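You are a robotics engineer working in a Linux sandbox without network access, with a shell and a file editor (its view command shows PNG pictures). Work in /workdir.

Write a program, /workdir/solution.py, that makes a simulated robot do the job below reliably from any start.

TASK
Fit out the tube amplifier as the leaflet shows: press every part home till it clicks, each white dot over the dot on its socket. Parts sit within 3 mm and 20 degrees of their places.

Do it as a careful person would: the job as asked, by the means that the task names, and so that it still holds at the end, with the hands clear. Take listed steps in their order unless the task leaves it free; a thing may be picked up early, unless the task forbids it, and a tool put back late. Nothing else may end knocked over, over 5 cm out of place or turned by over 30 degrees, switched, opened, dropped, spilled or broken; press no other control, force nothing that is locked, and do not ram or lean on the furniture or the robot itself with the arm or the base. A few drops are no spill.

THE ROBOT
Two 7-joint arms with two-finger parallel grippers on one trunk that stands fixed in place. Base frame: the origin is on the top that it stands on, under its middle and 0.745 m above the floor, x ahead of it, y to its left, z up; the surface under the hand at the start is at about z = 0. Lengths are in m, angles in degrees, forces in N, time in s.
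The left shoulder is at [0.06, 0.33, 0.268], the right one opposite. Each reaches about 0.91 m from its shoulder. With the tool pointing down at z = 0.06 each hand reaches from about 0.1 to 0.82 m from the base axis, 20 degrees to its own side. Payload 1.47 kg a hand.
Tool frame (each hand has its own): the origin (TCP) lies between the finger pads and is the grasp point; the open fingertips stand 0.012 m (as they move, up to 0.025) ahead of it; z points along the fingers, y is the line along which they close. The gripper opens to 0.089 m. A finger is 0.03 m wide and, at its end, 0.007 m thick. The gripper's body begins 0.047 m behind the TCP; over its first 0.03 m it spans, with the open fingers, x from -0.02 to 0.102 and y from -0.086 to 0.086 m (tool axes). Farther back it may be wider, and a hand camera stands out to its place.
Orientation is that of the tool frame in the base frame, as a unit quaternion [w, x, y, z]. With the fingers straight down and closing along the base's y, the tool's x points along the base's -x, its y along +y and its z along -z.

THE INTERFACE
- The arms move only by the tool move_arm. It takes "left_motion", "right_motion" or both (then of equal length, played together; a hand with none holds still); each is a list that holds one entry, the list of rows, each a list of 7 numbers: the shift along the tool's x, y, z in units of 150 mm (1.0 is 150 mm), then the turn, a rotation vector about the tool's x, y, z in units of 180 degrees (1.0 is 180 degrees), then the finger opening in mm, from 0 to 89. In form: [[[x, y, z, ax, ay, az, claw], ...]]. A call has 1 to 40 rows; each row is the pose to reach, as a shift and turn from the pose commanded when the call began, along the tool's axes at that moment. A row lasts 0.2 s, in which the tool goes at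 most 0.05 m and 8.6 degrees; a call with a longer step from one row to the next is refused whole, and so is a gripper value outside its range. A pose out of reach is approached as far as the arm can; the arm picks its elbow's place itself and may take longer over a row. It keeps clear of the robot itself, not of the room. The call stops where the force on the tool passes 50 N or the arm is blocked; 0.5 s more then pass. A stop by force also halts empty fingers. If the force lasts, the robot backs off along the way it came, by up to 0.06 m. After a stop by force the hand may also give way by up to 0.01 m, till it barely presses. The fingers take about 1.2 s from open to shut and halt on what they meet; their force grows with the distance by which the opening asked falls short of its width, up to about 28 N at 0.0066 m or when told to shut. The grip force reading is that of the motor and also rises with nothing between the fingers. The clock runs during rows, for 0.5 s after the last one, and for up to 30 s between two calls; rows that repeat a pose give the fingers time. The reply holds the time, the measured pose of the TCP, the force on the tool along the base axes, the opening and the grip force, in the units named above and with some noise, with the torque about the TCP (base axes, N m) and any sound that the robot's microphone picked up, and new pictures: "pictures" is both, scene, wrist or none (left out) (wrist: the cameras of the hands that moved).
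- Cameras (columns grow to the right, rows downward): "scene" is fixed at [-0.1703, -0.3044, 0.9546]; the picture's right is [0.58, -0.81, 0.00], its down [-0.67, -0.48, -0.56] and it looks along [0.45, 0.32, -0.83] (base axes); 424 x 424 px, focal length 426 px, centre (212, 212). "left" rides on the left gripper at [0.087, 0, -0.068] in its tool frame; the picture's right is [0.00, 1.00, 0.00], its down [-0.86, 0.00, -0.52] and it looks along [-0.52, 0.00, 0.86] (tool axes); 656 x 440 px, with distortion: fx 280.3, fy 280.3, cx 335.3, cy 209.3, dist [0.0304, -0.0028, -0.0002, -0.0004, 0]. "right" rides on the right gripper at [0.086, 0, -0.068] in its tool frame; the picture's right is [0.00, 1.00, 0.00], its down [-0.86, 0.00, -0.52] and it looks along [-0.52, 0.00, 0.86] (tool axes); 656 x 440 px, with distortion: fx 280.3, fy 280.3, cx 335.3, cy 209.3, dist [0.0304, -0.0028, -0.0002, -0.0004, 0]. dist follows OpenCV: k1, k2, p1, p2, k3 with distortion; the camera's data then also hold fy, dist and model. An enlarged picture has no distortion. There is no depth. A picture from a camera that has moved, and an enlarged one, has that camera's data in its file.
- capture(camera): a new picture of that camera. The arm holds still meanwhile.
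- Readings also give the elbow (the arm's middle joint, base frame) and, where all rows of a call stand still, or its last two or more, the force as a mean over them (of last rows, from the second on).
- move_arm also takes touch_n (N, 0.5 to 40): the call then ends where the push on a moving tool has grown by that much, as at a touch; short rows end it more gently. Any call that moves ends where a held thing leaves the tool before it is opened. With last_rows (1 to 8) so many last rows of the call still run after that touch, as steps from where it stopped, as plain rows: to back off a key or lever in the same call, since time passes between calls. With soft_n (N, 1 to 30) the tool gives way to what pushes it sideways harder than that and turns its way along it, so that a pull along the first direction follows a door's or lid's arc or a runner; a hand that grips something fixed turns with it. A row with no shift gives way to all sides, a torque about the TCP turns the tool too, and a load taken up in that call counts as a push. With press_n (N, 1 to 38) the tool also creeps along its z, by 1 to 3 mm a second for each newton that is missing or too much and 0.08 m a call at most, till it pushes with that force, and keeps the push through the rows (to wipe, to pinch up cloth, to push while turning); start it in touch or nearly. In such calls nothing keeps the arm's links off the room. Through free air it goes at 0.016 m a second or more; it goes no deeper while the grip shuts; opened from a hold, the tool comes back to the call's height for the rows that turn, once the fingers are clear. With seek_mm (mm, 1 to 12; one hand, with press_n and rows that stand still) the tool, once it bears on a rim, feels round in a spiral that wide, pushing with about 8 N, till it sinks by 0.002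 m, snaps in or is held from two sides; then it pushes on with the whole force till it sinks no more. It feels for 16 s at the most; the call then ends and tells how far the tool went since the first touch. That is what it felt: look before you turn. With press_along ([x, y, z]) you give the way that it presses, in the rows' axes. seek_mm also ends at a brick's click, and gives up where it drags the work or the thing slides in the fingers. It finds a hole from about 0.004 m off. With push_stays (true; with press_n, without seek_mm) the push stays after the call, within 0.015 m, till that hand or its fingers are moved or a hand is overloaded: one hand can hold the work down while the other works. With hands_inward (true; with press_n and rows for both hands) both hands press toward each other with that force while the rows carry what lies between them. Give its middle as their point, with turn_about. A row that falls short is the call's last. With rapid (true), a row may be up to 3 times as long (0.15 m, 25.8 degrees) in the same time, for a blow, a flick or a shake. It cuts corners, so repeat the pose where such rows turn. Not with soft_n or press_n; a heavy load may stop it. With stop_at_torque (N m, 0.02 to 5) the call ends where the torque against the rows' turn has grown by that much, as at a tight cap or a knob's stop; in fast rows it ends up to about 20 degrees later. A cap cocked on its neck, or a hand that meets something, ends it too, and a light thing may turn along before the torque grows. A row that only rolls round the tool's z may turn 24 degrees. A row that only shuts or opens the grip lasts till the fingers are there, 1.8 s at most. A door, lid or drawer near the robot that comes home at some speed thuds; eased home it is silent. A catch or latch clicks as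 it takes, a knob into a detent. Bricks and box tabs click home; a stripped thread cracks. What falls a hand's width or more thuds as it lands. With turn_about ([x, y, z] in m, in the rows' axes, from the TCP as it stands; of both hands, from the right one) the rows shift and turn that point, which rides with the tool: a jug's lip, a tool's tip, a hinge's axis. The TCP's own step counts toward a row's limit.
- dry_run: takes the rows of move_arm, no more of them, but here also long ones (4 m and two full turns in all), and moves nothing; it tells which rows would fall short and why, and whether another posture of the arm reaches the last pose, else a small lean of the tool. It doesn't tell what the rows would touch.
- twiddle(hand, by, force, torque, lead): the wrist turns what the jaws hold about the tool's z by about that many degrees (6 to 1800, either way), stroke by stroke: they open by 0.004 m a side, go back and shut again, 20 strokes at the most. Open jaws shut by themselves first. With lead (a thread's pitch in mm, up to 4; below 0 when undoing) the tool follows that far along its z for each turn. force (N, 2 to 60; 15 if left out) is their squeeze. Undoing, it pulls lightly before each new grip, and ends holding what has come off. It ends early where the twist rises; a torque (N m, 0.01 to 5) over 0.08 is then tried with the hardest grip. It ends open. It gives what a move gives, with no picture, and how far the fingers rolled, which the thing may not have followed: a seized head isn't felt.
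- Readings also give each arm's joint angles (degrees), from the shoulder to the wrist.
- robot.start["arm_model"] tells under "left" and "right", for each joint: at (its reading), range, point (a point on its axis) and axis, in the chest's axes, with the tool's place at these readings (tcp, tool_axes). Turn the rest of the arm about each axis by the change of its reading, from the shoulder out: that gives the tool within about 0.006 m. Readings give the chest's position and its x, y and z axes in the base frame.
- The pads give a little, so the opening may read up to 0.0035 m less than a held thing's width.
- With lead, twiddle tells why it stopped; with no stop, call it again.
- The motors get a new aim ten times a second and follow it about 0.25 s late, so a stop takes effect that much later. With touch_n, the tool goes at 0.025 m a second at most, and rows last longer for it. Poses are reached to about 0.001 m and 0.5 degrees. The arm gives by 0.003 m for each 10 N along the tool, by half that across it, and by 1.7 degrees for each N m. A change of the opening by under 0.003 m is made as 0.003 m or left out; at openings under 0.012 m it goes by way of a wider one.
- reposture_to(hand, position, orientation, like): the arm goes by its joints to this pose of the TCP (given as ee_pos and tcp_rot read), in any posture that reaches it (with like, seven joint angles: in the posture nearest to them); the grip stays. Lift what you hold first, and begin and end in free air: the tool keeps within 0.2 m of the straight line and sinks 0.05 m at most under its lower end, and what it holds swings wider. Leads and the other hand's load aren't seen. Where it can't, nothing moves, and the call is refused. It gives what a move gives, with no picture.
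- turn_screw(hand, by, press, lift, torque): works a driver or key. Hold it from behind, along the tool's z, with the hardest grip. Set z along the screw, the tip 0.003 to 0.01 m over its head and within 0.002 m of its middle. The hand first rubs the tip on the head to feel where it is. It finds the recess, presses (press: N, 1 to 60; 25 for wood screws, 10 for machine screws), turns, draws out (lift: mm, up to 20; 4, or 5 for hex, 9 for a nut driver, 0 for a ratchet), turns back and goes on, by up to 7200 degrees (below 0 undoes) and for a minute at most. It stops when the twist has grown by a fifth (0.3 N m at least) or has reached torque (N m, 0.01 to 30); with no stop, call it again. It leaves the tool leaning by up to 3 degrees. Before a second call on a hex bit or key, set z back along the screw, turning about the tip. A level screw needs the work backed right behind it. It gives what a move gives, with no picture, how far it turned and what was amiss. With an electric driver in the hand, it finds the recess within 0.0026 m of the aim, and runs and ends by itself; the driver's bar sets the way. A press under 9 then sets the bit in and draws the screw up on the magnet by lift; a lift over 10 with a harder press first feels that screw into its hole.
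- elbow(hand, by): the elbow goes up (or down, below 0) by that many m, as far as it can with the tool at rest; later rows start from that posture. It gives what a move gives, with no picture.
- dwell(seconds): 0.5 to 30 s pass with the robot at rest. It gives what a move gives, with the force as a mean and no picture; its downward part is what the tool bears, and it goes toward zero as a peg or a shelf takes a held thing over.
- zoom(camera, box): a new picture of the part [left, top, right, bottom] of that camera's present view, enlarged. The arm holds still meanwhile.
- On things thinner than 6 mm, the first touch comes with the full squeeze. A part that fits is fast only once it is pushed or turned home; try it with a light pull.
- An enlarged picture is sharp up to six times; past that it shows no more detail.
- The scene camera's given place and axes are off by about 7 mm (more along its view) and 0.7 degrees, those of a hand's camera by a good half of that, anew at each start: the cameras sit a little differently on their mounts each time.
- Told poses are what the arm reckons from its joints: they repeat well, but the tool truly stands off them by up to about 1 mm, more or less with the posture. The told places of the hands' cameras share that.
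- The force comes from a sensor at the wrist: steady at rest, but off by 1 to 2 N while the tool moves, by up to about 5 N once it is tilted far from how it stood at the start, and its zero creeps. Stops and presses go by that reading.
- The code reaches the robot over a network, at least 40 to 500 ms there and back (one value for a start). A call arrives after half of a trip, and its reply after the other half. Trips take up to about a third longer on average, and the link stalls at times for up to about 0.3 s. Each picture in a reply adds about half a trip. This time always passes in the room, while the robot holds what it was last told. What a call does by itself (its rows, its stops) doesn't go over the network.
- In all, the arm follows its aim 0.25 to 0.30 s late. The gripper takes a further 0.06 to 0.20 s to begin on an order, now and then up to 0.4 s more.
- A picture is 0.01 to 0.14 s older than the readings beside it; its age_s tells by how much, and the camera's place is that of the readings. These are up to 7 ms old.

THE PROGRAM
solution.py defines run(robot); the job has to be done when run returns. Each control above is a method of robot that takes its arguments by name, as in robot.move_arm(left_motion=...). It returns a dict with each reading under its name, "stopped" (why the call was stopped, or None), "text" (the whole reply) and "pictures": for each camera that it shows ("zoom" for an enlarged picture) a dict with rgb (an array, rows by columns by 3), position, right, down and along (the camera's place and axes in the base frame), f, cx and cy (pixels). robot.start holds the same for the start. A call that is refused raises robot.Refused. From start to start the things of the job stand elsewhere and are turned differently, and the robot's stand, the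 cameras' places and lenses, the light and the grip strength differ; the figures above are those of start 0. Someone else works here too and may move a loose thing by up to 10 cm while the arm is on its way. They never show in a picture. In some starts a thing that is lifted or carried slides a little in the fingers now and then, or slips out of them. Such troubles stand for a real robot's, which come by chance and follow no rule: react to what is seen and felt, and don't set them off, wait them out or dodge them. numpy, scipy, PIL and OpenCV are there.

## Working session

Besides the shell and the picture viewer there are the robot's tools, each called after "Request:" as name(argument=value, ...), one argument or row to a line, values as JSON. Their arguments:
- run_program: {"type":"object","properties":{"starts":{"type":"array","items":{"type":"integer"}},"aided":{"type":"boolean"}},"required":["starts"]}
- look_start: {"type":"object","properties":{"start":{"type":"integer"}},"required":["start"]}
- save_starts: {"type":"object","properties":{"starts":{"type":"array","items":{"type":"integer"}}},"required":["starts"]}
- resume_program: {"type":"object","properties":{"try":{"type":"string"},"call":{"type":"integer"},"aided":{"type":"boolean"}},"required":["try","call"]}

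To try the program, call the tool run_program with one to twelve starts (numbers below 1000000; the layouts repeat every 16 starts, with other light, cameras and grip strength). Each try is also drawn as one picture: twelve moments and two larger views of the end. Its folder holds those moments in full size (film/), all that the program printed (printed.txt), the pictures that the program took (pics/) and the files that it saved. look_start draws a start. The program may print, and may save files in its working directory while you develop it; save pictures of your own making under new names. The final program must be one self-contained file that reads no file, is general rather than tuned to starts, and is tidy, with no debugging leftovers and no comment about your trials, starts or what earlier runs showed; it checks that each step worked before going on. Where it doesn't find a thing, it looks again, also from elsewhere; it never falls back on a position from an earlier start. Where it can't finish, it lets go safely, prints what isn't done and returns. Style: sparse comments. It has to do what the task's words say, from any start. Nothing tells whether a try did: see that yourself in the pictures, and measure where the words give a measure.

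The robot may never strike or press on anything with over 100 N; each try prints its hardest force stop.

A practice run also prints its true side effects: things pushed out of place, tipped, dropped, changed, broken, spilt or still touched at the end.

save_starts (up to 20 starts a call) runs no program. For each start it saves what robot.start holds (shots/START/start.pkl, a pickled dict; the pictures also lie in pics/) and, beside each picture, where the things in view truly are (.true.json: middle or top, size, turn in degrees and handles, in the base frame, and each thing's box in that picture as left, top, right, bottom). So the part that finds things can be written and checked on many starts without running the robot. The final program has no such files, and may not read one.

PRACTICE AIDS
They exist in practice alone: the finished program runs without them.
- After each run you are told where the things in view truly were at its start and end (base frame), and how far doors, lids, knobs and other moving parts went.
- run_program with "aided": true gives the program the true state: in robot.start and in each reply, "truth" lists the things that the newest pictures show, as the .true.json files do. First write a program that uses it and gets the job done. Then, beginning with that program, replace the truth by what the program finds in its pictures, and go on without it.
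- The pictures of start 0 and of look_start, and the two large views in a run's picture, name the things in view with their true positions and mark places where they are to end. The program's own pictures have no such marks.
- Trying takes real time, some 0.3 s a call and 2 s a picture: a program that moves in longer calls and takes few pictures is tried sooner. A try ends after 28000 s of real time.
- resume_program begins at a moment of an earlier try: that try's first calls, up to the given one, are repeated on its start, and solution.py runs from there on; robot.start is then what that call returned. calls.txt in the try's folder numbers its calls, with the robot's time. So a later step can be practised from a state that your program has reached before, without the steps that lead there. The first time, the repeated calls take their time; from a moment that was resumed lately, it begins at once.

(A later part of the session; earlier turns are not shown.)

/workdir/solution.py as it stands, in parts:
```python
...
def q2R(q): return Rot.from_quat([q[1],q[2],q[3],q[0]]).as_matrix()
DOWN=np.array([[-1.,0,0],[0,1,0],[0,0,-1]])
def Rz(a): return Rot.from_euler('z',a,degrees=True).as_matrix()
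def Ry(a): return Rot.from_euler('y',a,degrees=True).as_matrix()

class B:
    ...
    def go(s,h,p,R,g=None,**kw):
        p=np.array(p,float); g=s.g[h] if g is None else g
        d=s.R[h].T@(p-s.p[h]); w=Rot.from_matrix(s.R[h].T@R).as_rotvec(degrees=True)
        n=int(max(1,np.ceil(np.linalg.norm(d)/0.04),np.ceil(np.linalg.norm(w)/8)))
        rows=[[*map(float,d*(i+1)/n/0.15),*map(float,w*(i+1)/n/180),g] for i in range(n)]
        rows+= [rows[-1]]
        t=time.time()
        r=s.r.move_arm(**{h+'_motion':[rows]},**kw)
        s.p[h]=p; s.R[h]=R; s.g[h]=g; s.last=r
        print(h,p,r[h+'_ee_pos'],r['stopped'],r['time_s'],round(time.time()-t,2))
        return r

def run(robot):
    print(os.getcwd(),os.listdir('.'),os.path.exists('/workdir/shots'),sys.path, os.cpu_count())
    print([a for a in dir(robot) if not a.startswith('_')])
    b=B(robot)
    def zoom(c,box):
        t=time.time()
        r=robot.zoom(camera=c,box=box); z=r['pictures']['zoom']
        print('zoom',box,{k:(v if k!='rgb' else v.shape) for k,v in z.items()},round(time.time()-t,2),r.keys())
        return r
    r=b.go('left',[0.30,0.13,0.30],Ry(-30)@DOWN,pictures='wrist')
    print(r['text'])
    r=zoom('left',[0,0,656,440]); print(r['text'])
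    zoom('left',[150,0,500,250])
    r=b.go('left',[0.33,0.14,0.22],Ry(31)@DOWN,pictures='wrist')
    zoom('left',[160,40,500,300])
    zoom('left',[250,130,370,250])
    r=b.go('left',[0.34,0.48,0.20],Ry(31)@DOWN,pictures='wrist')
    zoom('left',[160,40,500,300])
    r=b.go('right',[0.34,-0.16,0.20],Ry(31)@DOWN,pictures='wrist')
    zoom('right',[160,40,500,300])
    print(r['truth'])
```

Request:
run_program(
  starts=[1],
  aided=true,
)

```text
start 1: the program ran to its end; ended at 9 s after 10 calls; force stops 0; side effects: none; picture: runs/004_start1/film.png
truly, at the start (base frame, m): tube amplifier chassis middle [0.282, 0.137, 0.059], turned -91.0 degrees; black power tube middle [0.577, 0.525, 0.016], turned -179.0 degrees; black power tube middle [0.42, 0.488, 0.06], turned -115.0 degrees; black power tube middle [0.417, 0.38, 0.037], turned 90.0 degrees; black power tube middle [0.501, 0.392, 0.017], turned -23.0 degrees; brown rectifier tube middle [0.295, 0.356, 0.029], turned 11.0 degrees; blue capacitor middle [0.335, 0.535, 0.048], turned -68.0 degrees; blue capacitor middle [0.289, 0.521, 0.026], turned 20.0 degrees; small radio tube middle [0.306, -0.19, 0.021], turned -176.0 degrees; tube shield middle [0.569, -0.201, 0.014], turned 179.0 degrees; small radio tube middle [0.459, -0.003, 0.011], turned -1.0 degrees; tube shield middle [0.347, -0.109, 0.024], turned -55.0 degrees; small radio tube middle [0.39, -0.118, 0.021], turned 180.0 degrees; tube shield middle [0.344, -0.26, 0.024], turned -56.0 degrees; amplifier knob middle [0.227, -0.135, 0.019], turned -179.0 degrees; amplifier knob middle [0.276, -0.126, 0.019], turned 169.0 degrees
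truly, at the end (base frame, m): tube amplifier chassis middle [0.282, 0.137, 0.059], turned -91.0 degrees; black power tube middle [0.577, 0.525, 0.016], turned -179.0 degrees; black power tube middle [0.42, 0.488, 0.06], turned -115.0 degrees; black power tube middle [0.417, 0.38, 0.037], turned 90.0 degrees; black power tube middle [0.501, 0.392, 0.017], turned -23.0 degrees; brown rectifier tube middle [0.295, 0.356, 0.029], turned 11.0 degrees; blue capacitor middle [0.335, 0.535, 0.048], turned -68.0 degrees; blue capacitor middle [0.289, 0.521, 0.026], turned 20.0 degrees; small radio tube middle [0.306, -0.19, 0.021], turned -176.0 degrees; tube shield middle [0.569, -0.201, 0.014], turned 179.0 degrees; small radio tube middle [0.459, -0.003, 0.011], turned -1.0 degrees; tube shield middle [0.347, -0.109, 0.024], turned -55.0 degrees; small radio tube middle [0.39, -0.118, 0.021], turned 180.0 degrees; tube shield middle [0.344, -0.26, 0.024], turned -56.0 degrees; amplifier knob middle [0.227, -0.135, 0.019], turned -179.0 degrees; amplifier knob middle [0.276, -0.126, 0.019], turned 169.0 degrees
b': (444, 656, 3)} 0.7 dict_keys(['stopped', 'text', '1.72 times; it has an f, cx and cy of its own', 'truth', 'pictures'])
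[{'name': 'tube amplifier chassis', 'centre': [0.282, 0.137, 0.059], 'size': [0.27, 0.21, 0.117], 'yaw': -91.0, 'tilt': 0, 'foot_top_z': [0.0, 0.117]}, {'name': 'black power tube', 'centre': [0.577, 0.525, 0.016], 'size': [0.032, 0.032, 0.095], 'yaw': -179.0, 'tilt': 91, 'foot_top_z': [-0.005, 0.037]}, {'name': 'black power tube', 'centre': [0.42, 0.488, 0.06], 'size': [0.032, 0.032, 0.095], 'yaw': -115.0, 'tilt': 0, 'foot_top_z': [0.012, 0.107]}, {'name': 'black power tube', 'centre': [0.417, 0.38, 0.037], 'size': [0.032, 0.032, 0.095], 'yaw': 90.0, 'tilt': 92, 'foot_top_z': [0.013, 0.062]}, {'name': 'black power tube', 'centre': [0.501, 0.392, 0.017], 'size': [0.032, 0.032, 0.095], 'yaw': -23.0, 'tilt': 89, 'foot_top_z': [-0.002, 0.035]}, {'name': 'brown rectifier tube', 'centre': [0.295, 0.356, 0.029], 'size': [0.039, 0.039, 0.106], 'yaw': 11.0, 'tilt': 87, 'foot_top_z': [0.002, 0.055]}, {'name': 'blue capacitor', 'centre': [0.335, 0.535, 0.048], 'size': [0.033, 0.033, 0.071], 'yaw': -68.0, 'tilt': 0, 'foot_top_z': [0.012, 0.083]}, {'name': 'blue capacitor', 'centre': [0.289, 0.521, 0.026], 'size': [0.033, 0.033, 0.071], 'yaw': 20.0, 'tilt': 90, 'foot_top_z': [0.004, 0.049]}, {'name': 'small radio tube', 'centre': [0.306, -0.19, 0.021], 'size': [0.021, 0.021, 0.057], 'yaw': -176.0, 'tilt': 90, 'foot_top_z': [0.01, 0.031]}, {'name': 'tube shield', 'centre': [0.569, -0.201, 0.014], 'size': [0.028, 0.028, 0.064], 'yaw': 179.0, 'tilt': 90, 'foot_top_z': [-0.005, 0.033]}, {'name': 'small radio tube', 'centre': [0.459, -0.003, 0.011], 'size': [0.021, 0.021, 0.057], 'yaw': -1.0, 'tilt': 90, 'foot_top_z': [0.0, 0.021]}, {'name': 'tube shield', 'centre': [0.347, -0.109, 0.024], 'size': [0.028, 0.028, 0.064], 'yaw': -55.0, 'tilt': 90, 'foot_top_z': [0.01, 0.038]}, {'name': 'small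 radio tube', 'centre': [0.39, -0.118, 0.021], 'size': [0.021, 0.021, 0.057], 'yaw': 180.0, 'tilt': 90, 'foot_top_z': [0.01, 0.031]}, {'name': 'tube shield', 'centre': [0.344, -0.26, 0.024], 'size': [0.028, 0.028, 0.064], 'yaw': -56.0, 'tilt': 90, 'foot_top_z': [0.01, 0.038]}, {'name': 'amplifier knob', 'centre': [0.227, -0.135, 0.019], 'size': [0.025, 0.025, 0.017], 'yaw': -179.0, 'tilt': 0, 'foot_top_z': [0.01, 0.027]}, {'name': 'amplifier knob', 'centre': [0.276, -0.126, 0.019], 'size': [0.025, 0.025, 0.017], 'yaw': 169.0, 'tilt': 0, 'foot_top_z': [0.01, 0.027]}]
```

```bash
cd /workdir; ls runs/004_start1 runs/004_start1/pics; grep -E "^zoom|times" runs/004_start1/printed.txt | cut -c1-420; cat runs/004_start1/calls.txt | cut -c1-200
```

```text
runs/004_start1:
calls.txt
film
film.png
pics
printed.txt
solution.py

runs/004_start1/pics:
000_left.json
000_left.png
000_right.json
000_right.png
000_scene.json
000_scene.png
001_left.json
001_left.png
002_zoom.json
002_zoom.png
003_zoom.json
003_zoom.png
004_left.json
004_left.png
005_zoom.json
005_zoom.png
006_zoom.json
006_zoom.png
007_left.json
007_left.png
009_zoom.json
009_zoom.png
010_right.json
010_right.png
011_zoom.json
011_zoom.png
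zoom [0, 0, 656, 440] {'position': array([0.1903, 0.1291, 0.3154]), 'right': array([-0.0043,  1.    ,  0.0015]), 'down': array([4.823e-01, 8.000e-04, 8.760e-01]), 'along': array([ 0.876 ,  0.0046, -0.4823]), 'f': 287.6, 'cx': 334.3, 'cy': 211.3, 'age_s': 0.033, 'rgb': (444, 656, 3)} 0.5 dict_keys(['stopped', 'text', '1.03 times; it has an f, cx and cy of its own', 'truth', 'pictures'])
1.03 times; it has an f, cx and cy of its own
zoom [150, 0, 500, 250] {'position': array([0.1903, 0.1292, 0.3154]), 'right': array([-0.0044,  1.    ,  0.0015]), 'down': array([4.825e-01, 8.000e-04, 8.759e-01]), 'along': array([ 0.8759,  0.0046, -0.4825]), 'f': 504.4, 'cx': 345.7, 'cy': 370.5, 'age_s': 0.047, 'rgb': (444, 656, 3)} 0.5 dict_keys(['stopped', 'text', '1.80 times; it has an f, cx and cy of its own', 'truth', 'pictures'])
zoom [160, 40, 500, 300] {'position': array([0.2905, 0.1395, 0.3228]), 'right': array([-0.0016,  1.    , -0.0032]), 'down': array([1.    , 0.0016, 0.0032]), 'along': array([ 0.0032, -0.0032, -1.    ]), 'f': 482.4, 'cx': 336.5, 'cy': 288.1, 'age_s': 0.036, 'rgb': (444, 656, 3)} 0.57 dict_keys(['stopped', 'text', '1.72 times; it has an f, cx and cy of its own', 'truth', 'pictures'])
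zoom [250, 130, 370, 250] {'position': array([0.2904, 0.1395, 0.3228]), 'right': array([-0.0015,  1.    , -0.0031]), 'down': array([1.    , 0.0016, 0.0033]), 'along': array([ 0.0033, -0.0031, -1.    ]), 'f': 1039.2, 'cx': 421.2, 'cy': 293.0, 'age_s': 0.04, 'rgb': (444, 656, 3)} 0.53 dict_keys(['stopped', 'text', '3.71 times; it has an f, cx and cy of its own', 'truth', 'pictures'])
zoom [160, 40, 500, 300] {'position': array([0.2997, 0.48  , 0.3019]), 'right': array([-0.0017,  1.    , -0.0042]), 'down': array([1.    , 0.0017, 0.0031]), 'along': array([ 0.0031, -0.0042, -1.    ]), 'f': 482.4, 'cx': 336.5, 'cy': 288.1, 'age_s': 0.03, 'rgb': (444, 656, 3)} 0.6 dict_keys(['stopped', 'text', '1.72 times; it has an f, cx and cy of its own', 'truth', 'pictures'])
zoom [160, 40, 500, 300] {'position': array([ 0.3023, -0.1602,  0.3014]), 'right': array([-4.0e-04,  1.0e+00,  1.4e-03]), 'down': array([ 1.0e+00,  4.0e-04, -3.9e-03]), 'along': array([-0.0039,  0.0014, -1.    ]), 'f': 482.4, 'cx': 336.5, 'cy': 288.1, 'age_s': 0.027, 'rgb': (444, 656, 3)} 0.7 dict_keys(['stopped', 'text', '1.72 times; it has an f, cx and cy of its own', 'truth', 'pictures'])
1 1.6 s move_arm
2 1.6 s zoom
3 1.7 s zoom
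4 4.1 s move_arm
5 4.2 s zoom
6 4.3 s zoom
7 6.9 s move_arm
8 7.0 s zoom
9 8.8 s move_arm
10 8.8 s zoom
```

```bash
cd /workdir; cat > mont.py <<'EOF'
import sys, cv2, numpy as np
def mont(ims, cols, out, scale=1.0, labels=None):
    ims=[cv2.imread(i) if isinstance(i,str) else i for i in ims]
    ims=[cv2.resize(i,None,fx=scale,fy=scale,interpolation=cv2.INTER_AREA if scale<1 else cv2.INTER_CUBIC) if scale!=1 else i.copy() for i in ims]
    H=max(i.shape[0] for i in ims); W=max(i.shape[1] for i in ims)
    rows=(len(ims)+cols-1)//cols
    m=np.zeros((rows*H,cols*W,3),np.uint8)
    for k,i in enumerate(ims):
        if i.ndim==2: i=cv2.cvtColor(i,cv2.COLOR_GRAY2BGR)
        if labels: cv2.putText(i,str(labels[k]),(3,14),0,0.5,(0,0,0),3); cv2.putText(i,str(labels[k]),(3,14),0,0.5,(0,255,255),1)
        m[k//cols*H:k//cols*H+i.shape[0],k%cols*W:k%cols*W+i.shape[1]]=i
    cv2.imwrite(out,m)
if __name__=='__main__':
    import os
    mont(sys.argv[4:],int(sys.argv[2]),sys.argv[1],float(sys.argv[3]),[os.path.basename(f)[:-4] for f in sys.argv[4:]])
EOF
P=runs/004_start1/pics; python3 mont.py tmp/m.png 2 1 $P/003_zoom.png $P/005_zoom.png $P/006_zoom.png $P/009_zoom.png $P/010_right.png $P/011_zoom.png
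```

```text
(no output)
```

View /workdir/tmp/m.png

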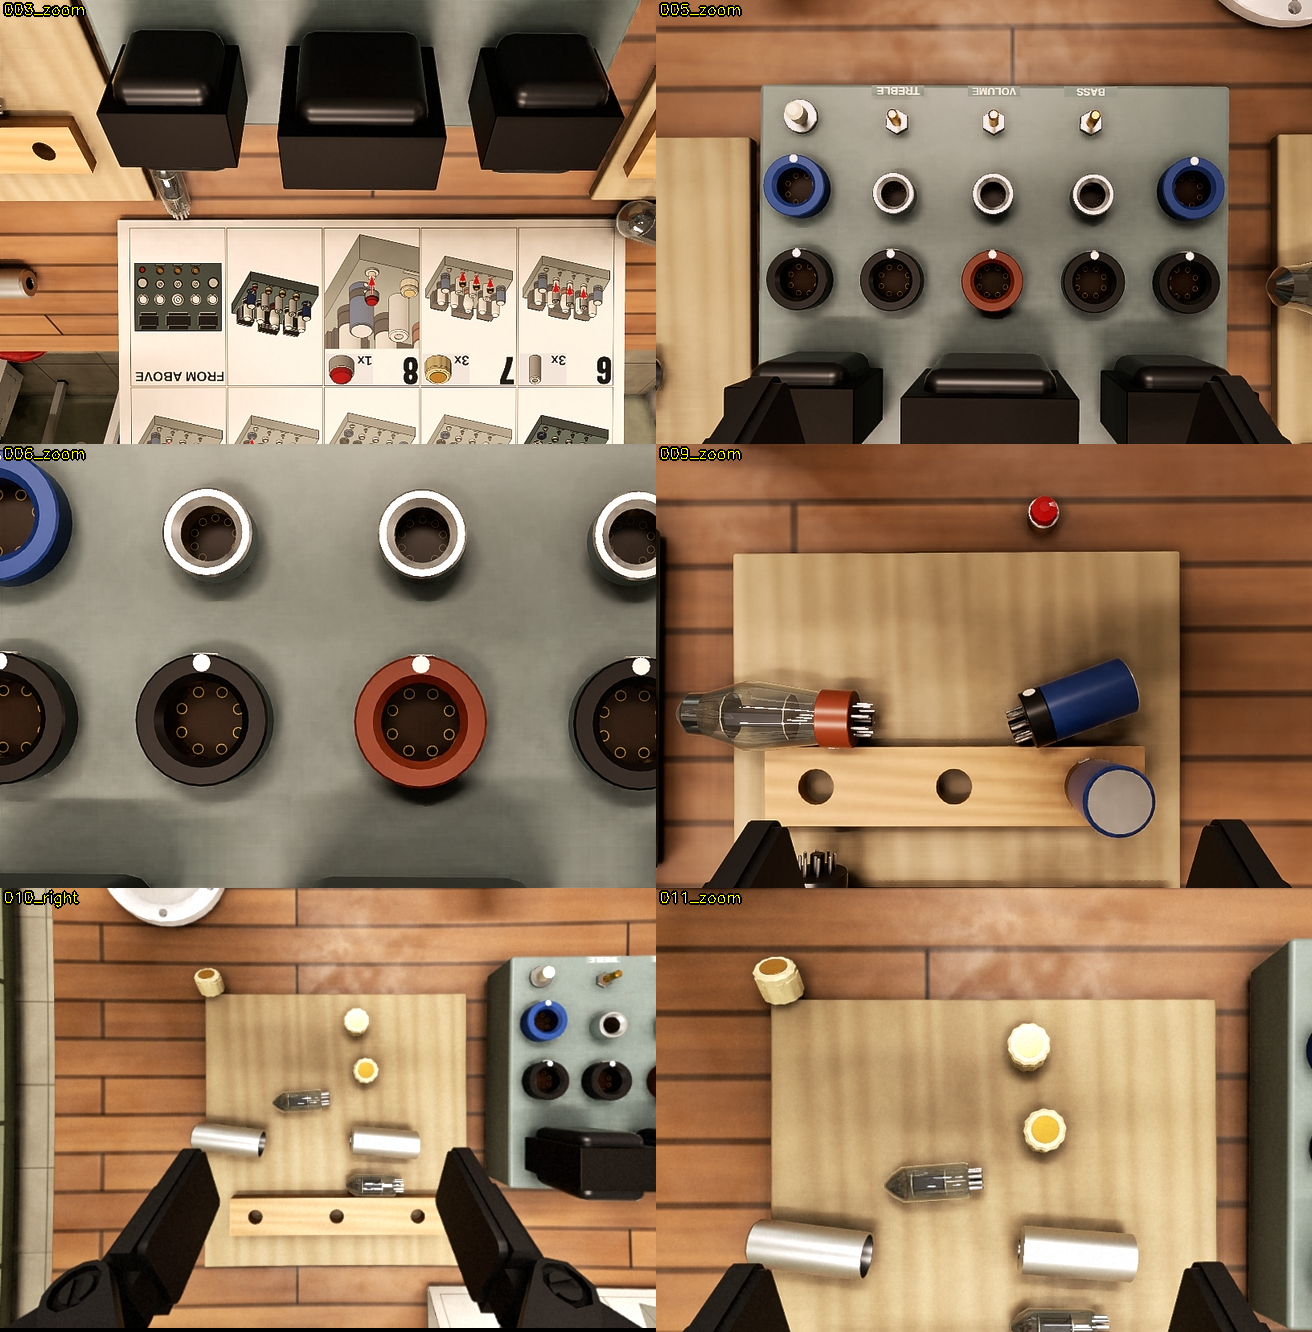

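```bash
cd /workdir; python3 - <<'EOF'
s=open('solution.py').read()
i=s.index("def run(robot)")
s=s[:i]+'''
def proj(c,p):
    d=np.array(p)-c['position']; z=d@c['along']
    return np.array([c['cx']+c['f']*(d@c['right'])/z,c['cy']+c['f']*(d@c['down'])/z])
def campose(h,b):
    R=b.R[h]; return dict(position=b.p[h]+R@[0.087,0,-0.068],right=R@[0,1,0],down=R@[-.857,0,-.515],along=R@[-.515,0,.857],f=280.3,cx=335,cy=209)
def run(robot):
    b=B(robot)
    def zoom(c,box,name):
        r=robot.zoom(camera=c,box=[float(x) for x in box]); z=r['pictures']['zoom']
        cv2.imwrite(name+'.png',z['rgb'][:,:,::-1]); pickle.dump(z,open(name+'.pkl','wb'))
        return r
    def zat(h,p,k,name):
        u=proj(campose(h,b),p); w=328/k; hh=220/k
        zoom(h,[max(0,u[0]-w),max(0,u[1]-hh),min(656,u[0]+w),min(440,u[1]+hh)],name)
    b.go('right',[0.35,-0.25,0.32],DOWN)
    r=b.go('left',[0.30,0.13,0.28],Ry(-30)@DOWN,pictures='wrist')
    zat('left',[0.55,0.13,0.13],1.6,'leaf')
    for i,y in enumerate([0.25,0.13,0.01]):
        zat('left',[0.51,y,0.06],4,f'leaf_lo{i}')
        zat('left',[0.58,y,0.18],4,f'leaf_hi{i}')
    # chassis from the front
    b.go('left',[0.30,0.137,0.20],Ry(31)@DOWN)
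    b.go('left',[0.23,0.137,0.15],Ry(0)@DOWN)
    for i,y in enumerate([0.24,0.137,0.03]):
        zat('left',[0.23,y,0.05],3,f'ch{i}')
    b.go('left',[0.30,0.137,0.25],Ry(0)@DOWN)
    b.go('left',[0.30,0.49,0.25],Ry(0)@DOWN)
    b.go('left',[0.28,0.49,0.14],Ry(-10)@DOWN)
    zat('left',[0.42,0.488,0.06],3,'tube')
    zat('left',[0.335,0.535,0.048],2.5,'cap')
    zat('left',[0.295,0.356,0.029],3,'rect')
    b.go('left',[0.30,0.49,0.25],Ry(0)@DOWN)
    b.go('right',[0.25,-0.15,0.10],Ry(0)@DOWN)
    zat('right',[0.227,-0.135,0.019],5,'knob')
    zat('right',[0.306,-0.19,0.02],5,'small')
    zat('right',[0.347,-0.109,0.024],4,'shield')
    b.go('right',[0.30,-0.15,0.30],Ry(0)@DOWN)
    # look at the left gripper with the right camera
    b.go('left',[0.30,0.15,0.30],DOWN)
    Rx=Rot.from_euler('x',90,degrees=True).as_matrix()
    b.go('right',[0.30,-0.15,0.33],Rz(90)@Ry(-59)@DOWN)
    zat('right',[0.30,0.15,0.37],2,'g_side')
    b.go('left',[0.30,0.15,0.30],Rz(90)@DOWN)
    zat('right',[0.30,0.15,0.37],2,'g_front89')
    b.go('left',[0.30,0.15,0.30],Rz(90)@DOWN,g=40); robot.dwell(seconds=1)
    zat('right',[0.30,0.15,0.37],2,'g_front40')
    b.go('left',[0.30,0.15,0.30],Rz(90)@DOWN,g=0); robot.dwell(seconds=1)
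    zat('right',[0.30,0.15,0.37],2,'g_front0')
'''
open('solution.py','w').write(s)
EOF
```

```text
(no output)
```

Request:
run_program(
  starts=[1],
)

```text
start 1: the program ran to its end; ended at 36 s after 37 calls; force stops 0; side effects: none; picture: runs/005_start1/film.png
truly, at the start (base frame, m): tube amplifier chassis middle [0.282, 0.137, 0.059], turned -91.0 degrees; black power tube middle [0.577, 0.525, 0.016], turned -179.0 degrees; black power tube middle [0.42, 0.488, 0.06], turned -115.0 degrees; black power tube middle [0.417, 0.38, 0.037], turned 90.0 degrees; black power tube middle [0.501, 0.392, 0.017], turned -23.0 degrees; brown rectifier tube middle [0.295, 0.356, 0.029], turned 11.0 degrees; blue capacitor middle [0.335, 0.535, 0.048], turned -68.0 degrees; blue capacitor middle [0.289, 0.521, 0.026], turned 20.0 degrees; small radio tube middle [0.306, -0.19, 0.021], turned -176.0 degrees; tube shield middle [0.569, -0.201, 0.014], turned 179.0 degrees; small radio tube middle [0.459, -0.003, 0.011], turned -1.0 degrees; tube shield middle [0.347, -0.109, 0.024], turned -55.0 degrees; small radio tube middle [0.39, -0.118, 0.021], turned 180.0 degrees; tube shield middle [0.344, -0.26, 0.024], turned -56.0 degrees; amplifier knob middle [0.227, -0.135, 0.019], turned -179.0 degrees; amplifier knob middle [0.276, -0.126, 0.019], turned 169.0 degrees
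truly, at the end (base frame, m): tube amplifier chassis middle [0.282, 0.137, 0.059], turned -91.0 degrees; black power tube middle [0.577, 0.525, 0.016], turned -179.0 degrees; black power tube middle [0.42, 0.488, 0.06], turned -115.0 degrees; black power tube middle [0.417, 0.38, 0.037], turned 90.0 degrees; black power tube middle [0.501, 0.392, 0.017], turned -23.0 degrees; brown rectifier tube middle [0.295, 0.356, 0.029], turned 11.0 degrees; blue capacitor middle [0.335, 0.535, 0.048], turned -68.0 degrees; blue capacitor middle [0.289, 0.521, 0.026], turned 20.0 degrees; small radio tube middle [0.306, -0.19, 0.021], turned -176.0 degrees; tube shield middle [0.569, -0.201, 0.014], turned 179.0 degrees; small radio tube middle [0.459, -0.003, 0.011], turned -1.0 degrees; tube shield middle [0.347, -0.109, 0.024], turned -55.0 degrees; small radio tube middle [0.39, -0.118, 0.021], turned 180.0 degrees; tube shield middle [0.344, -0.26, 0.024], turned -56.0 degrees; amplifier knob middle [0.227, -0.135, 0.019], turned -179.0 degrees; amplifier knob middle [0.276, -0.126, 0.019], turned 169.0 degrees
right [ 0.35 -0.25  0.32] [0.3503, -0.2501, 0.3195] None 1.7 1.53
left [0.3  0.13 0.28] [0.3001, 0.13, 0.2803] None 3.3 2.12
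left [0.3   0.137 0.2  ] [0.3005, 0.1367, 0.2001] None 6.3 2.08
left [0.23  0.137 0.15 ] [0.2302, 0.1367, 0.1499] None 7.9 1.6
left [0.3   0.137 0.25 ] [0.3004, 0.1372, 0.2503] None 9.7 1.51
left [0.3  0.49 0.25] [0.2995, 0.4901, 0.2501] None 12.3 2.38
left [0.28 0.49 0.14] [0.2798, 0.4895, 0.1394] None 13.6 1.6
left [0.3  0.49 0.25] [0.3003, 0.4903, 0.2504] None 15.3 1.41
right [ 0.25 -0.15  0.1 ] [0.25, -0.1505, 0.0998] None 17.4 1.97
right [ 0.3  -0.15  0.3 ] [0.3003, -0.1503, 0.2999] None 19.7 1.49
left [0.3  0.15 0.3 ] [0.2998, 0.1497, 0.3] None 22.4 2.07
right [ 0.3  -0.15  0.33] [0.3003, -0.1482, 0.3259] None 25.6 2.51
left [0.3  0.15 0.3 ] [0.3003, 0.1495, 0.3001] None 28.8 2.29
left [0.3  0.15 0.3 ] [0.3006, 0.1497, 0.3002] None 30.7 1.48
left [0.3  0.15 0.3 ] [0.3006, 0.1497, 0.3002] None 33.9 1.4
```

```bash
cd /workdir; python3 - <<'EOF'
from mont import *
P='runs/005_start1/'
mont([cv2.imread(P+n+'.png')[::-1,::-1].copy() for n in ['leaf_hi0','leaf_hi1','leaf_hi2','leaf_lo0','leaf_lo1','leaf_lo2']],3,'tmp/m.png')
ns=['ch0','ch1','ch2','tube','cap','rect','knob','small','shield']
mont([P+n+'.png' for n in ns],3,'tmp/m2.png',labels=ns)
ns=['g_side','g_front89','g_front40','g_front0']
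mont([P+n+'.png' for n in ns],2,'tmp/m3.png',labels=ns)
EOF
```

```text
(no output)
```

View /workdir/tmp/m.png

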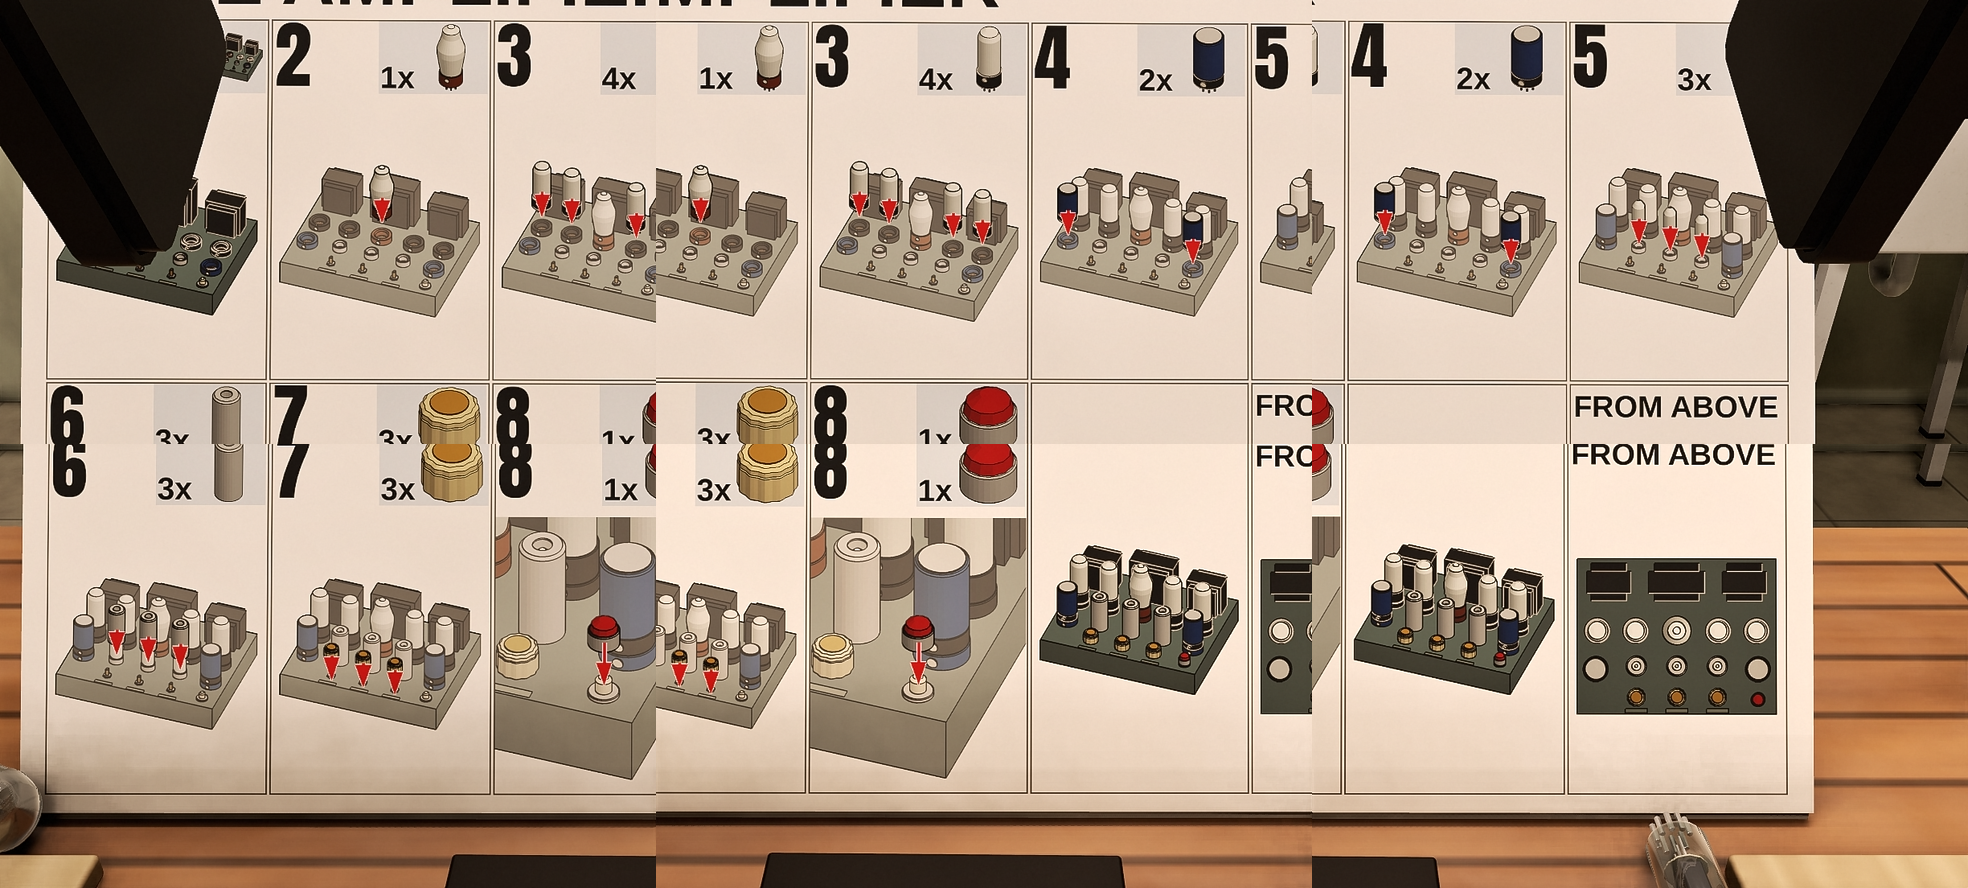

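View /workdir/tmp/m2.png

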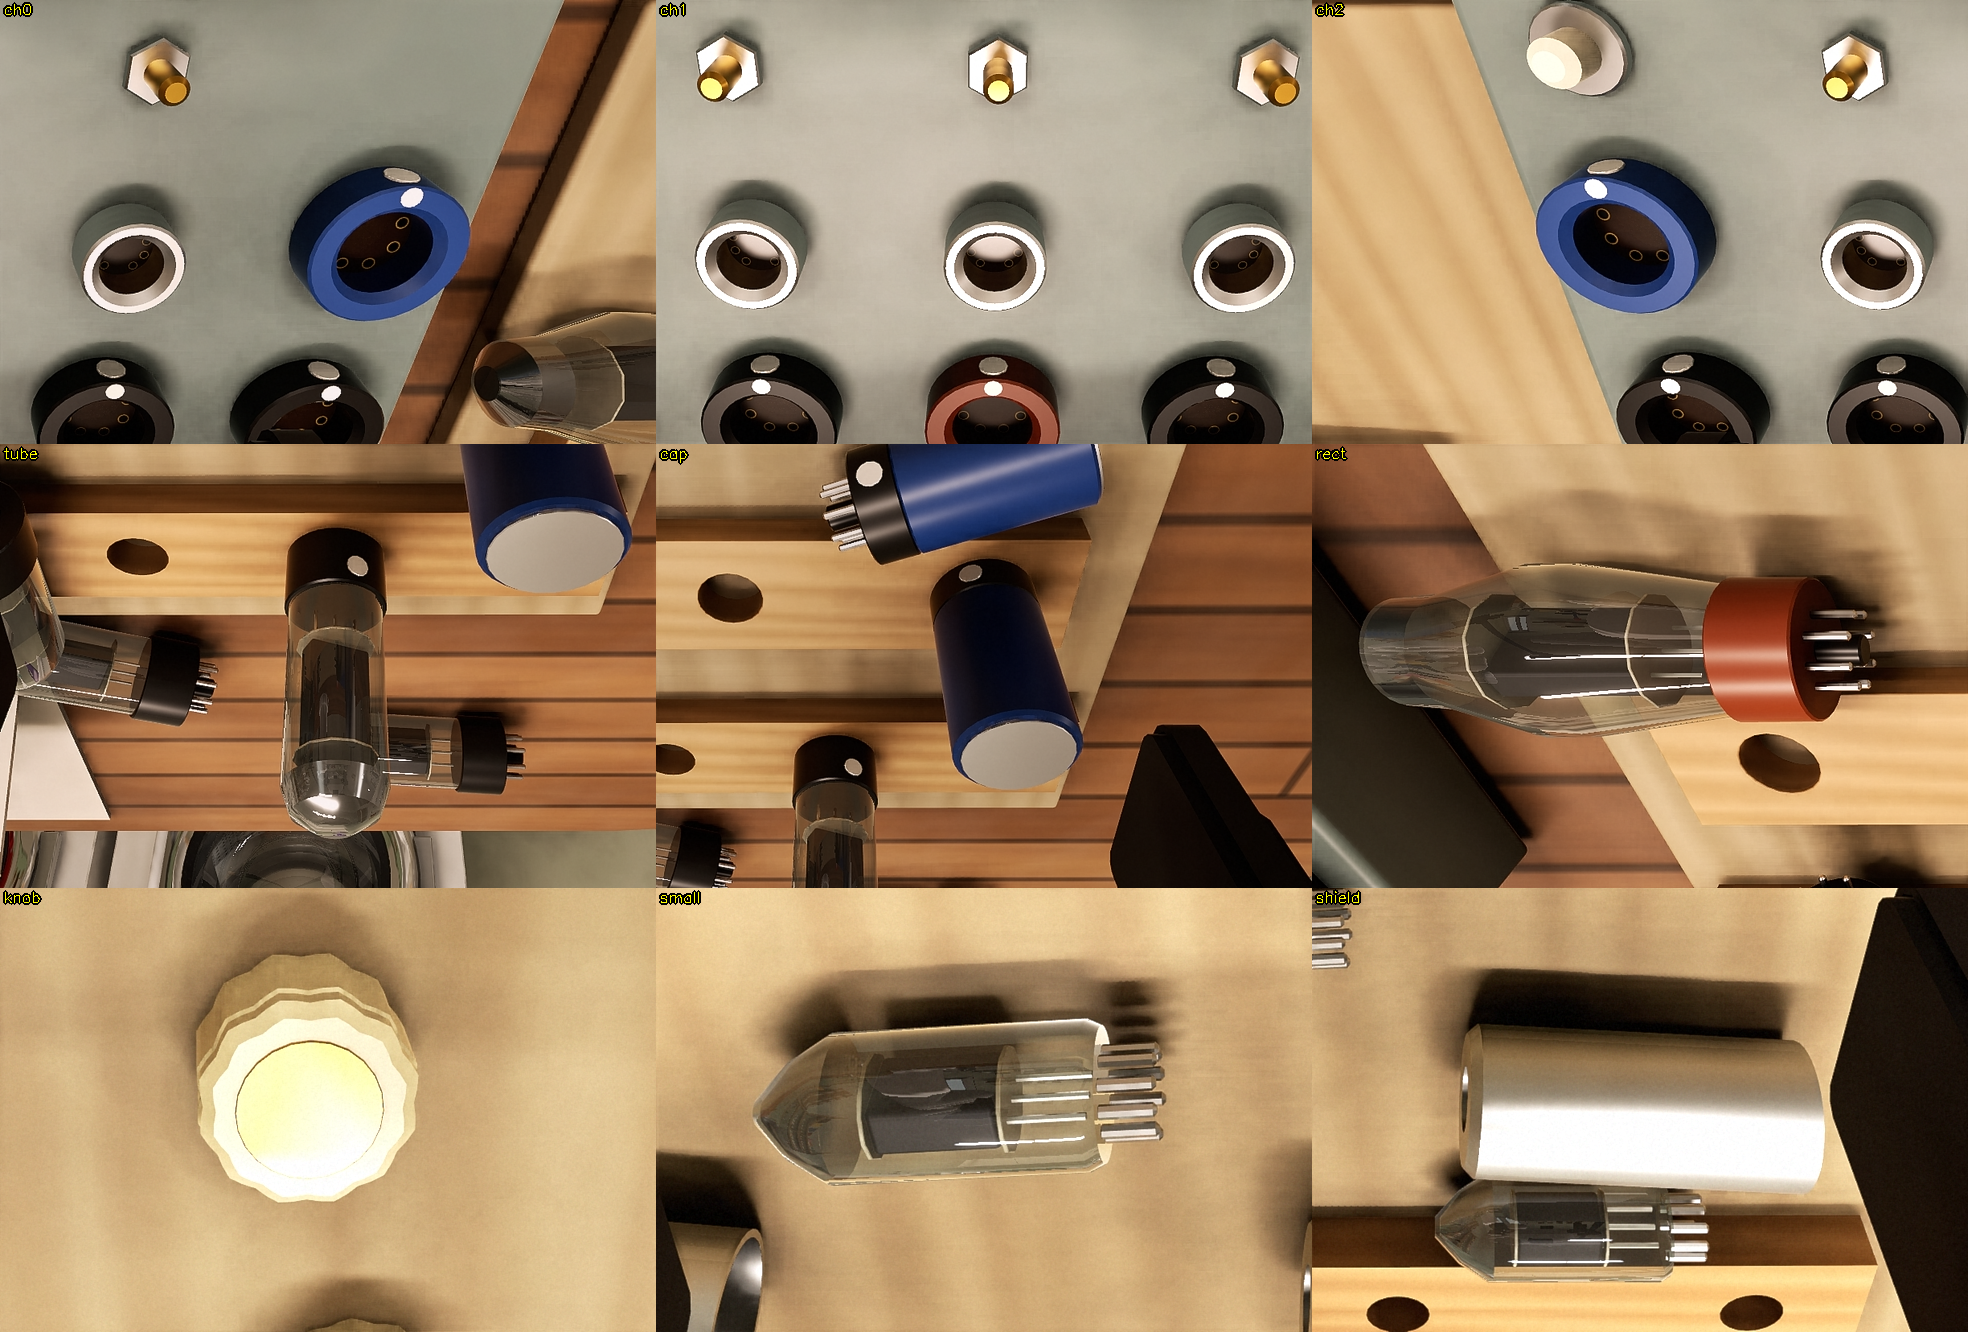

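View /workdir/tmp/m3.png

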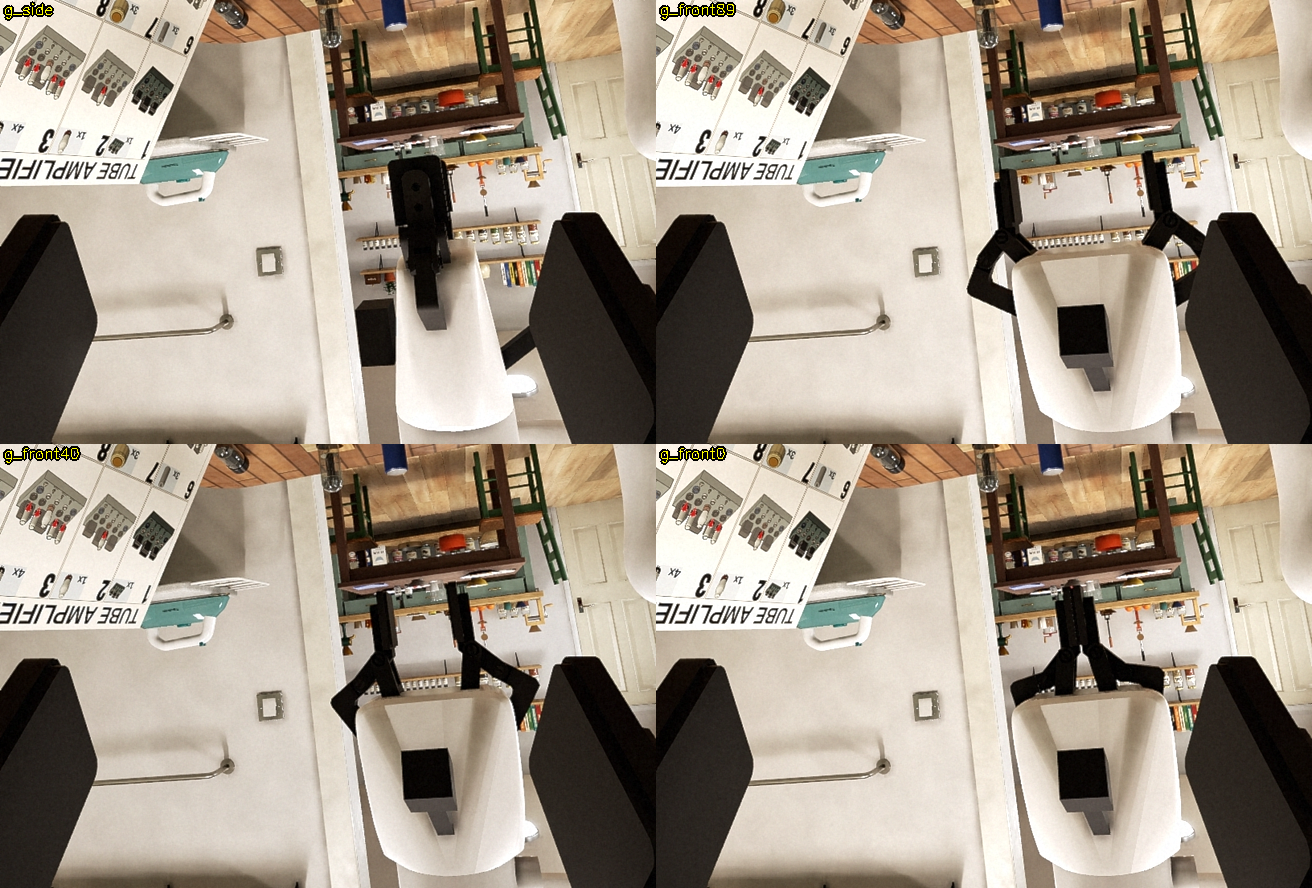

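```bash
cd /workdir; python3 - <<'EOF'
s=open('solution.py').read()
i=s.index("def run(robot)")
s=s[:i].replace("print(h,p,r[h+'_ee_pos'],r['stopped'],r['time_s'],round(time.time()-t,2))","print(h,p,np.round(1000*(r[h+'_ee_pos']-p),1),np.round(Rot.from_matrix(R.T@q2R(r[h+'_tcp_rot'])).magnitude()*57.3,1),r['stopped'],r[h+'_joint angles'],np.round(r[h+'_elbow'],2),r[h+'_contact_force'],[l[-16:] for l in r['text'].split('\\n') if 'allow' in l],r['time_s'],round(time.time()-t,1))")+'''
def Rx(a): return Rot.from_euler('x',a,degrees=True).as_matrix()
def run(robot):
    b=B(robot)
    b.go('right',[0.35,-0.35,0.32],DOWN)
    b.go('left',[0.35,0.33,0.25],DOWN)
    r=robot.dry_run(left_motion=[[[0,0,0,0,0,0.5,89],[0,0,0,0,0,0.9,89],[-3,0,0,0,0,0.9,89]]]); print(r)
    r=robot.dry_run(left_motion=[[[0,0,0,0,0,-0.5,89]]]); print(r)
    for a in [60,120,180,240,300,340,380,300,240,180,90,0,-30,-60,0]:
        print(a,end=' '); b.go('left',[0.35,0.33,0.25],Rz(a)@DOWN)
    b.go('left',[0.35,0.33,0.25],Rz(90)@DOWN)
    b.go('left',[0.35,0.33,0.25],Rz(180)@DOWN)
    for p in [[0.57,0.63,0.2],[0.4,0.7,0.2],[0.2,0.55,0.2],[0.2,0.2,0.2],[0.3,-0.1,0.25],[0.3,0.1,0.25]]:
        b.go('left',p,Rz(180)@DOWN)
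    b.go('left',[0.3,0.1,0.28],Rz(90)@DOWN)
    b.go('left',[0.3,0.1,0.28],Rx(-45)@Rz(90)@DOWN)
    b.go('left',[0.3,0.1,0.28],Rx(-90)@Rz(90)@DOWN)
    b.go('left',[0.3,0.33,0.28],Rz(90)@DOWN)
    b.go('right',[0.3,-0.1,0.28],Rz(-90)@DOWN)
    b.go('right',[0.3,-0.1,0.28],Rz(-180)@DOWN)
    b.go('right',[0.3,-0.1,0.28],Rx(45)@Rz(-180)@DOWN)
    r=b.go('right',[0.3,-0.1,0.28],Rx(90)@Rz(-180)@DOWN)
    print(r['text'])
'''
open('solution.py','w').write(s)
EOF
```

```text
(no output)
```

Request:
run_program(
  starts=[1],
)

```text
start 1: the program ran to its end; ended at 80 s after 35 calls; force stops 0; side effects: none; picture: runs/006_start1/film.png
truly, at the start (base frame, m): tube amplifier chassis middle [0.282, 0.137, 0.059], turned -91.0 degrees; black power tube middle [0.577, 0.525, 0.016], turned -179.0 degrees; black power tube middle [0.42, 0.488, 0.06], turned -115.0 degrees; black power tube middle [0.417, 0.38, 0.037], turned 90.0 degrees; black power tube middle [0.501, 0.392, 0.017], turned -23.0 degrees; brown rectifier tube middle [0.295, 0.356, 0.029], turned 11.0 degrees; blue capacitor middle [0.335, 0.535, 0.048], turned -68.0 degrees; blue capacitor middle [0.289, 0.521, 0.026], turned 20.0 degrees; small radio tube middle [0.306, -0.19, 0.021], turned -176.0 degrees; tube shield middle [0.569, -0.201, 0.014], turned 179.0 degrees; small radio tube middle [0.459, -0.003, 0.011], turned -1.0 degrees; tube shield middle [0.347, -0.109, 0.024], turned -55.0 degrees; small radio tube middle [0.39, -0.118, 0.021], turned 180.0 degrees; tube shield middle [0.344, -0.26, 0.024], turned -56.0 degrees; amplifier knob middle [0.227, -0.135, 0.019], turned -179.0 degrees; amplifier knob middle [0.276, -0.126, 0.019], turned 169.0 degrees
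truly, at the end (base frame, m): tube amplifier chassis middle [0.282, 0.137, 0.059], turned -91.0 degrees; black power tube middle [0.577, 0.525, 0.016], turned -179.0 degrees; black power tube middle [0.42, 0.488, 0.06], turned -115.0 degrees; black power tube middle [0.417, 0.38, 0.037], turned 90.0 degrees; black power tube middle [0.501, 0.392, 0.017], turned -23.0 degrees; brown rectifier tube middle [0.295, 0.356, 0.029], turned 11.0 degrees; blue capacitor middle [0.335, 0.535, 0.048], turned -68.0 degrees; blue capacitor middle [0.289, 0.521, 0.026], turned 20.0 degrees; small radio tube middle [0.306, -0.19, 0.021], turned -176.0 degrees; tube shield middle [0.569, -0.201, 0.014], turned 179.0 degrees; small radio tube middle [0.459, -0.003, 0.011], turned -1.0 degrees; tube shield middle [0.347, -0.109, 0.024], turned -55.0 degrees; small radio tube middle [0.39, -0.118, 0.021], turned 180.0 degrees; tube shield middle [0.344, -0.26, 0.024], turned -56.0 degrees; amplifier knob middle [0.227, -0.135, 0.019], turned -179.0 degrees; amplifier knob middle [0.276, -0.126, 0.019], turned 169.0 degrees
65.3, 14.1, 78.9, 28.2] [-0.17  0.42  0.44] [0.2, 0.2, 0.1] [' [290.0, -120.0]'] 55.2 2.1
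left [ 0.3  -0.1   0.25] [ 0.7 -0.3  0.6] 0.1 None [16.6, 5.2, 45.8, 108.8, -4.0, 67.7, 63.9] [0.11 0.28 0.56] [0.0, 0.0, 0.1] [' [280.0, -110.0]'] 57.8 2.2
left [0.3  0.1  0.25] [-0.1  0.5  0.7] 0.2 None [13.3, -31.4, 25.6, 139.2, 14.0, 70.1, 30.9] [-0.05  0.33  0.54] [-0.1, -0.1, 0.0] [' [290.0, -180.0]'] 59.6 1.3
left [0.3  0.1  0.28] [ 0.1 -0.2  0.3] 0.3 None [32.0, -29.1, 9.6, 135.2, 4.9, 73.5, -50.8] [-0.03  0.37  0.55] [-0.2, -0.1, -0.2] [' [200.0, -270.0]'] 62.8 2.4
left [0.3  0.1  0.28] [ 0.1  0.3 -0.2] 0.1 None [40.7, -48.7, -16.9, 159.1, 35.2, 51.1, -81.4] [-0.07  0.46  0.5 ] [-0.2, 0.1, -0.1] [' [170.0, -280.0]'] 64.7 1.8
left [0.3  0.1  0.28] [ 1.   0.  -0.2] 0.0 None [60.3, -56.8, -61.1, 169.8, 63.5, 47.1, -129.6] [-0.02  0.55  0.45] [0.0, 0.2, -0.3] [' [120.0, -310.0]'] 66.7 1.5
left [0.3  0.33 0.28] [0.5 0.2 0.3] 0.3 None [16.1, -50.0, -11.0, 147.1, -8.7, 82.4, -79.8] [-0.12  0.39  0.5 ] [0.0, -0.4, 0.0] [' [190.0, -360.0]'] 69.9 2.4
right [ 0.3  -0.1   0.28] [ 0.5  0.  -0.2] 0.3 None [24.2, -29.7, 15.8, 134.9, 8.3, 74.1, -54.3] [-0.04 -0.36  0.55] [-0.2, -0.4, 0.0] [' [270.0, -200.0]'] 73.0 2.5
right [ 0.3  -0.1   0.28] [ 0.4  0.2 -0.4] 0.2 None [4.0, -34.3, 31.5, 134.4, 17.7, 76.6, 26.5] [-0.07 -0.31  0.53] [-0.2, -0.3, 0.0] [' [180.0, -290.0]'] 76.2 2.4
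right [ 0.3  -0.1   0.28] [ 0.4  0.4 -0.2] 0.1 None [15.0, -45.7, 3.5, 156.9, 51.9, 63.6, -4.5] [-0.11 -0.37  0.51] [2.2, -0.5, 0.4] [' [190.0, -260.0]'] 78.2 1.7
right [ 0.3  -0.1   0.28] [ 0.2  0.1 -0.4] 0.2 None [24.1, -30.4, -27.4, 167.7, 81.4, 79.7, -49.4] [-0.03 -0.4   0.54] [2.4, -0.1, 1.1] [' [220.0, -130.0]'] 80.2 1.5
time_s: 80.2
left_ee_pos: [0.3004, 0.3299, 0.2802]
left_tcp_rot: [-0.001, 0.708, -0.707, 0.0]
left_contact_force: [0.1, -0.4, -0.1]
left_moment: [0.08, 0.0, 0.0]
left_grip_width: 0.0888
left_grip_force: 0.0
left_joint angles: [16.1, -50.0, -11.1, 147.1, -8.6, 82.4, -79.8]
left_elbow: [-0.121, 0.393, 0.4959]
right_ee_pos: [0.3002, -0.0999, 0.2796]
right_tcp_rot: [0.708, -0.706, 0.0, -0.001]
right_contact_force: [2.4, -0.1, 1.1]
right_moment: [-0.16, -0.02, 0.37]
right_grip_width: 0.0888
right_grip_force: 0.1
right_joint angles: [24.1, -30.4, -27.4, 167.7, 81.4, 79.7, -49.4]
right_elbow: [-0.0291, -0.396, 0.5441]
right joints allow a turn about the tool's z of: [220.0, -130.0]
chest position: [-0.0003, -0.0, 0.2681]
chest axes: [[1.0, 0.0, 0.0], [0.0, 1.0, 0.0], [0.0, 0.0, 1.0]]
```

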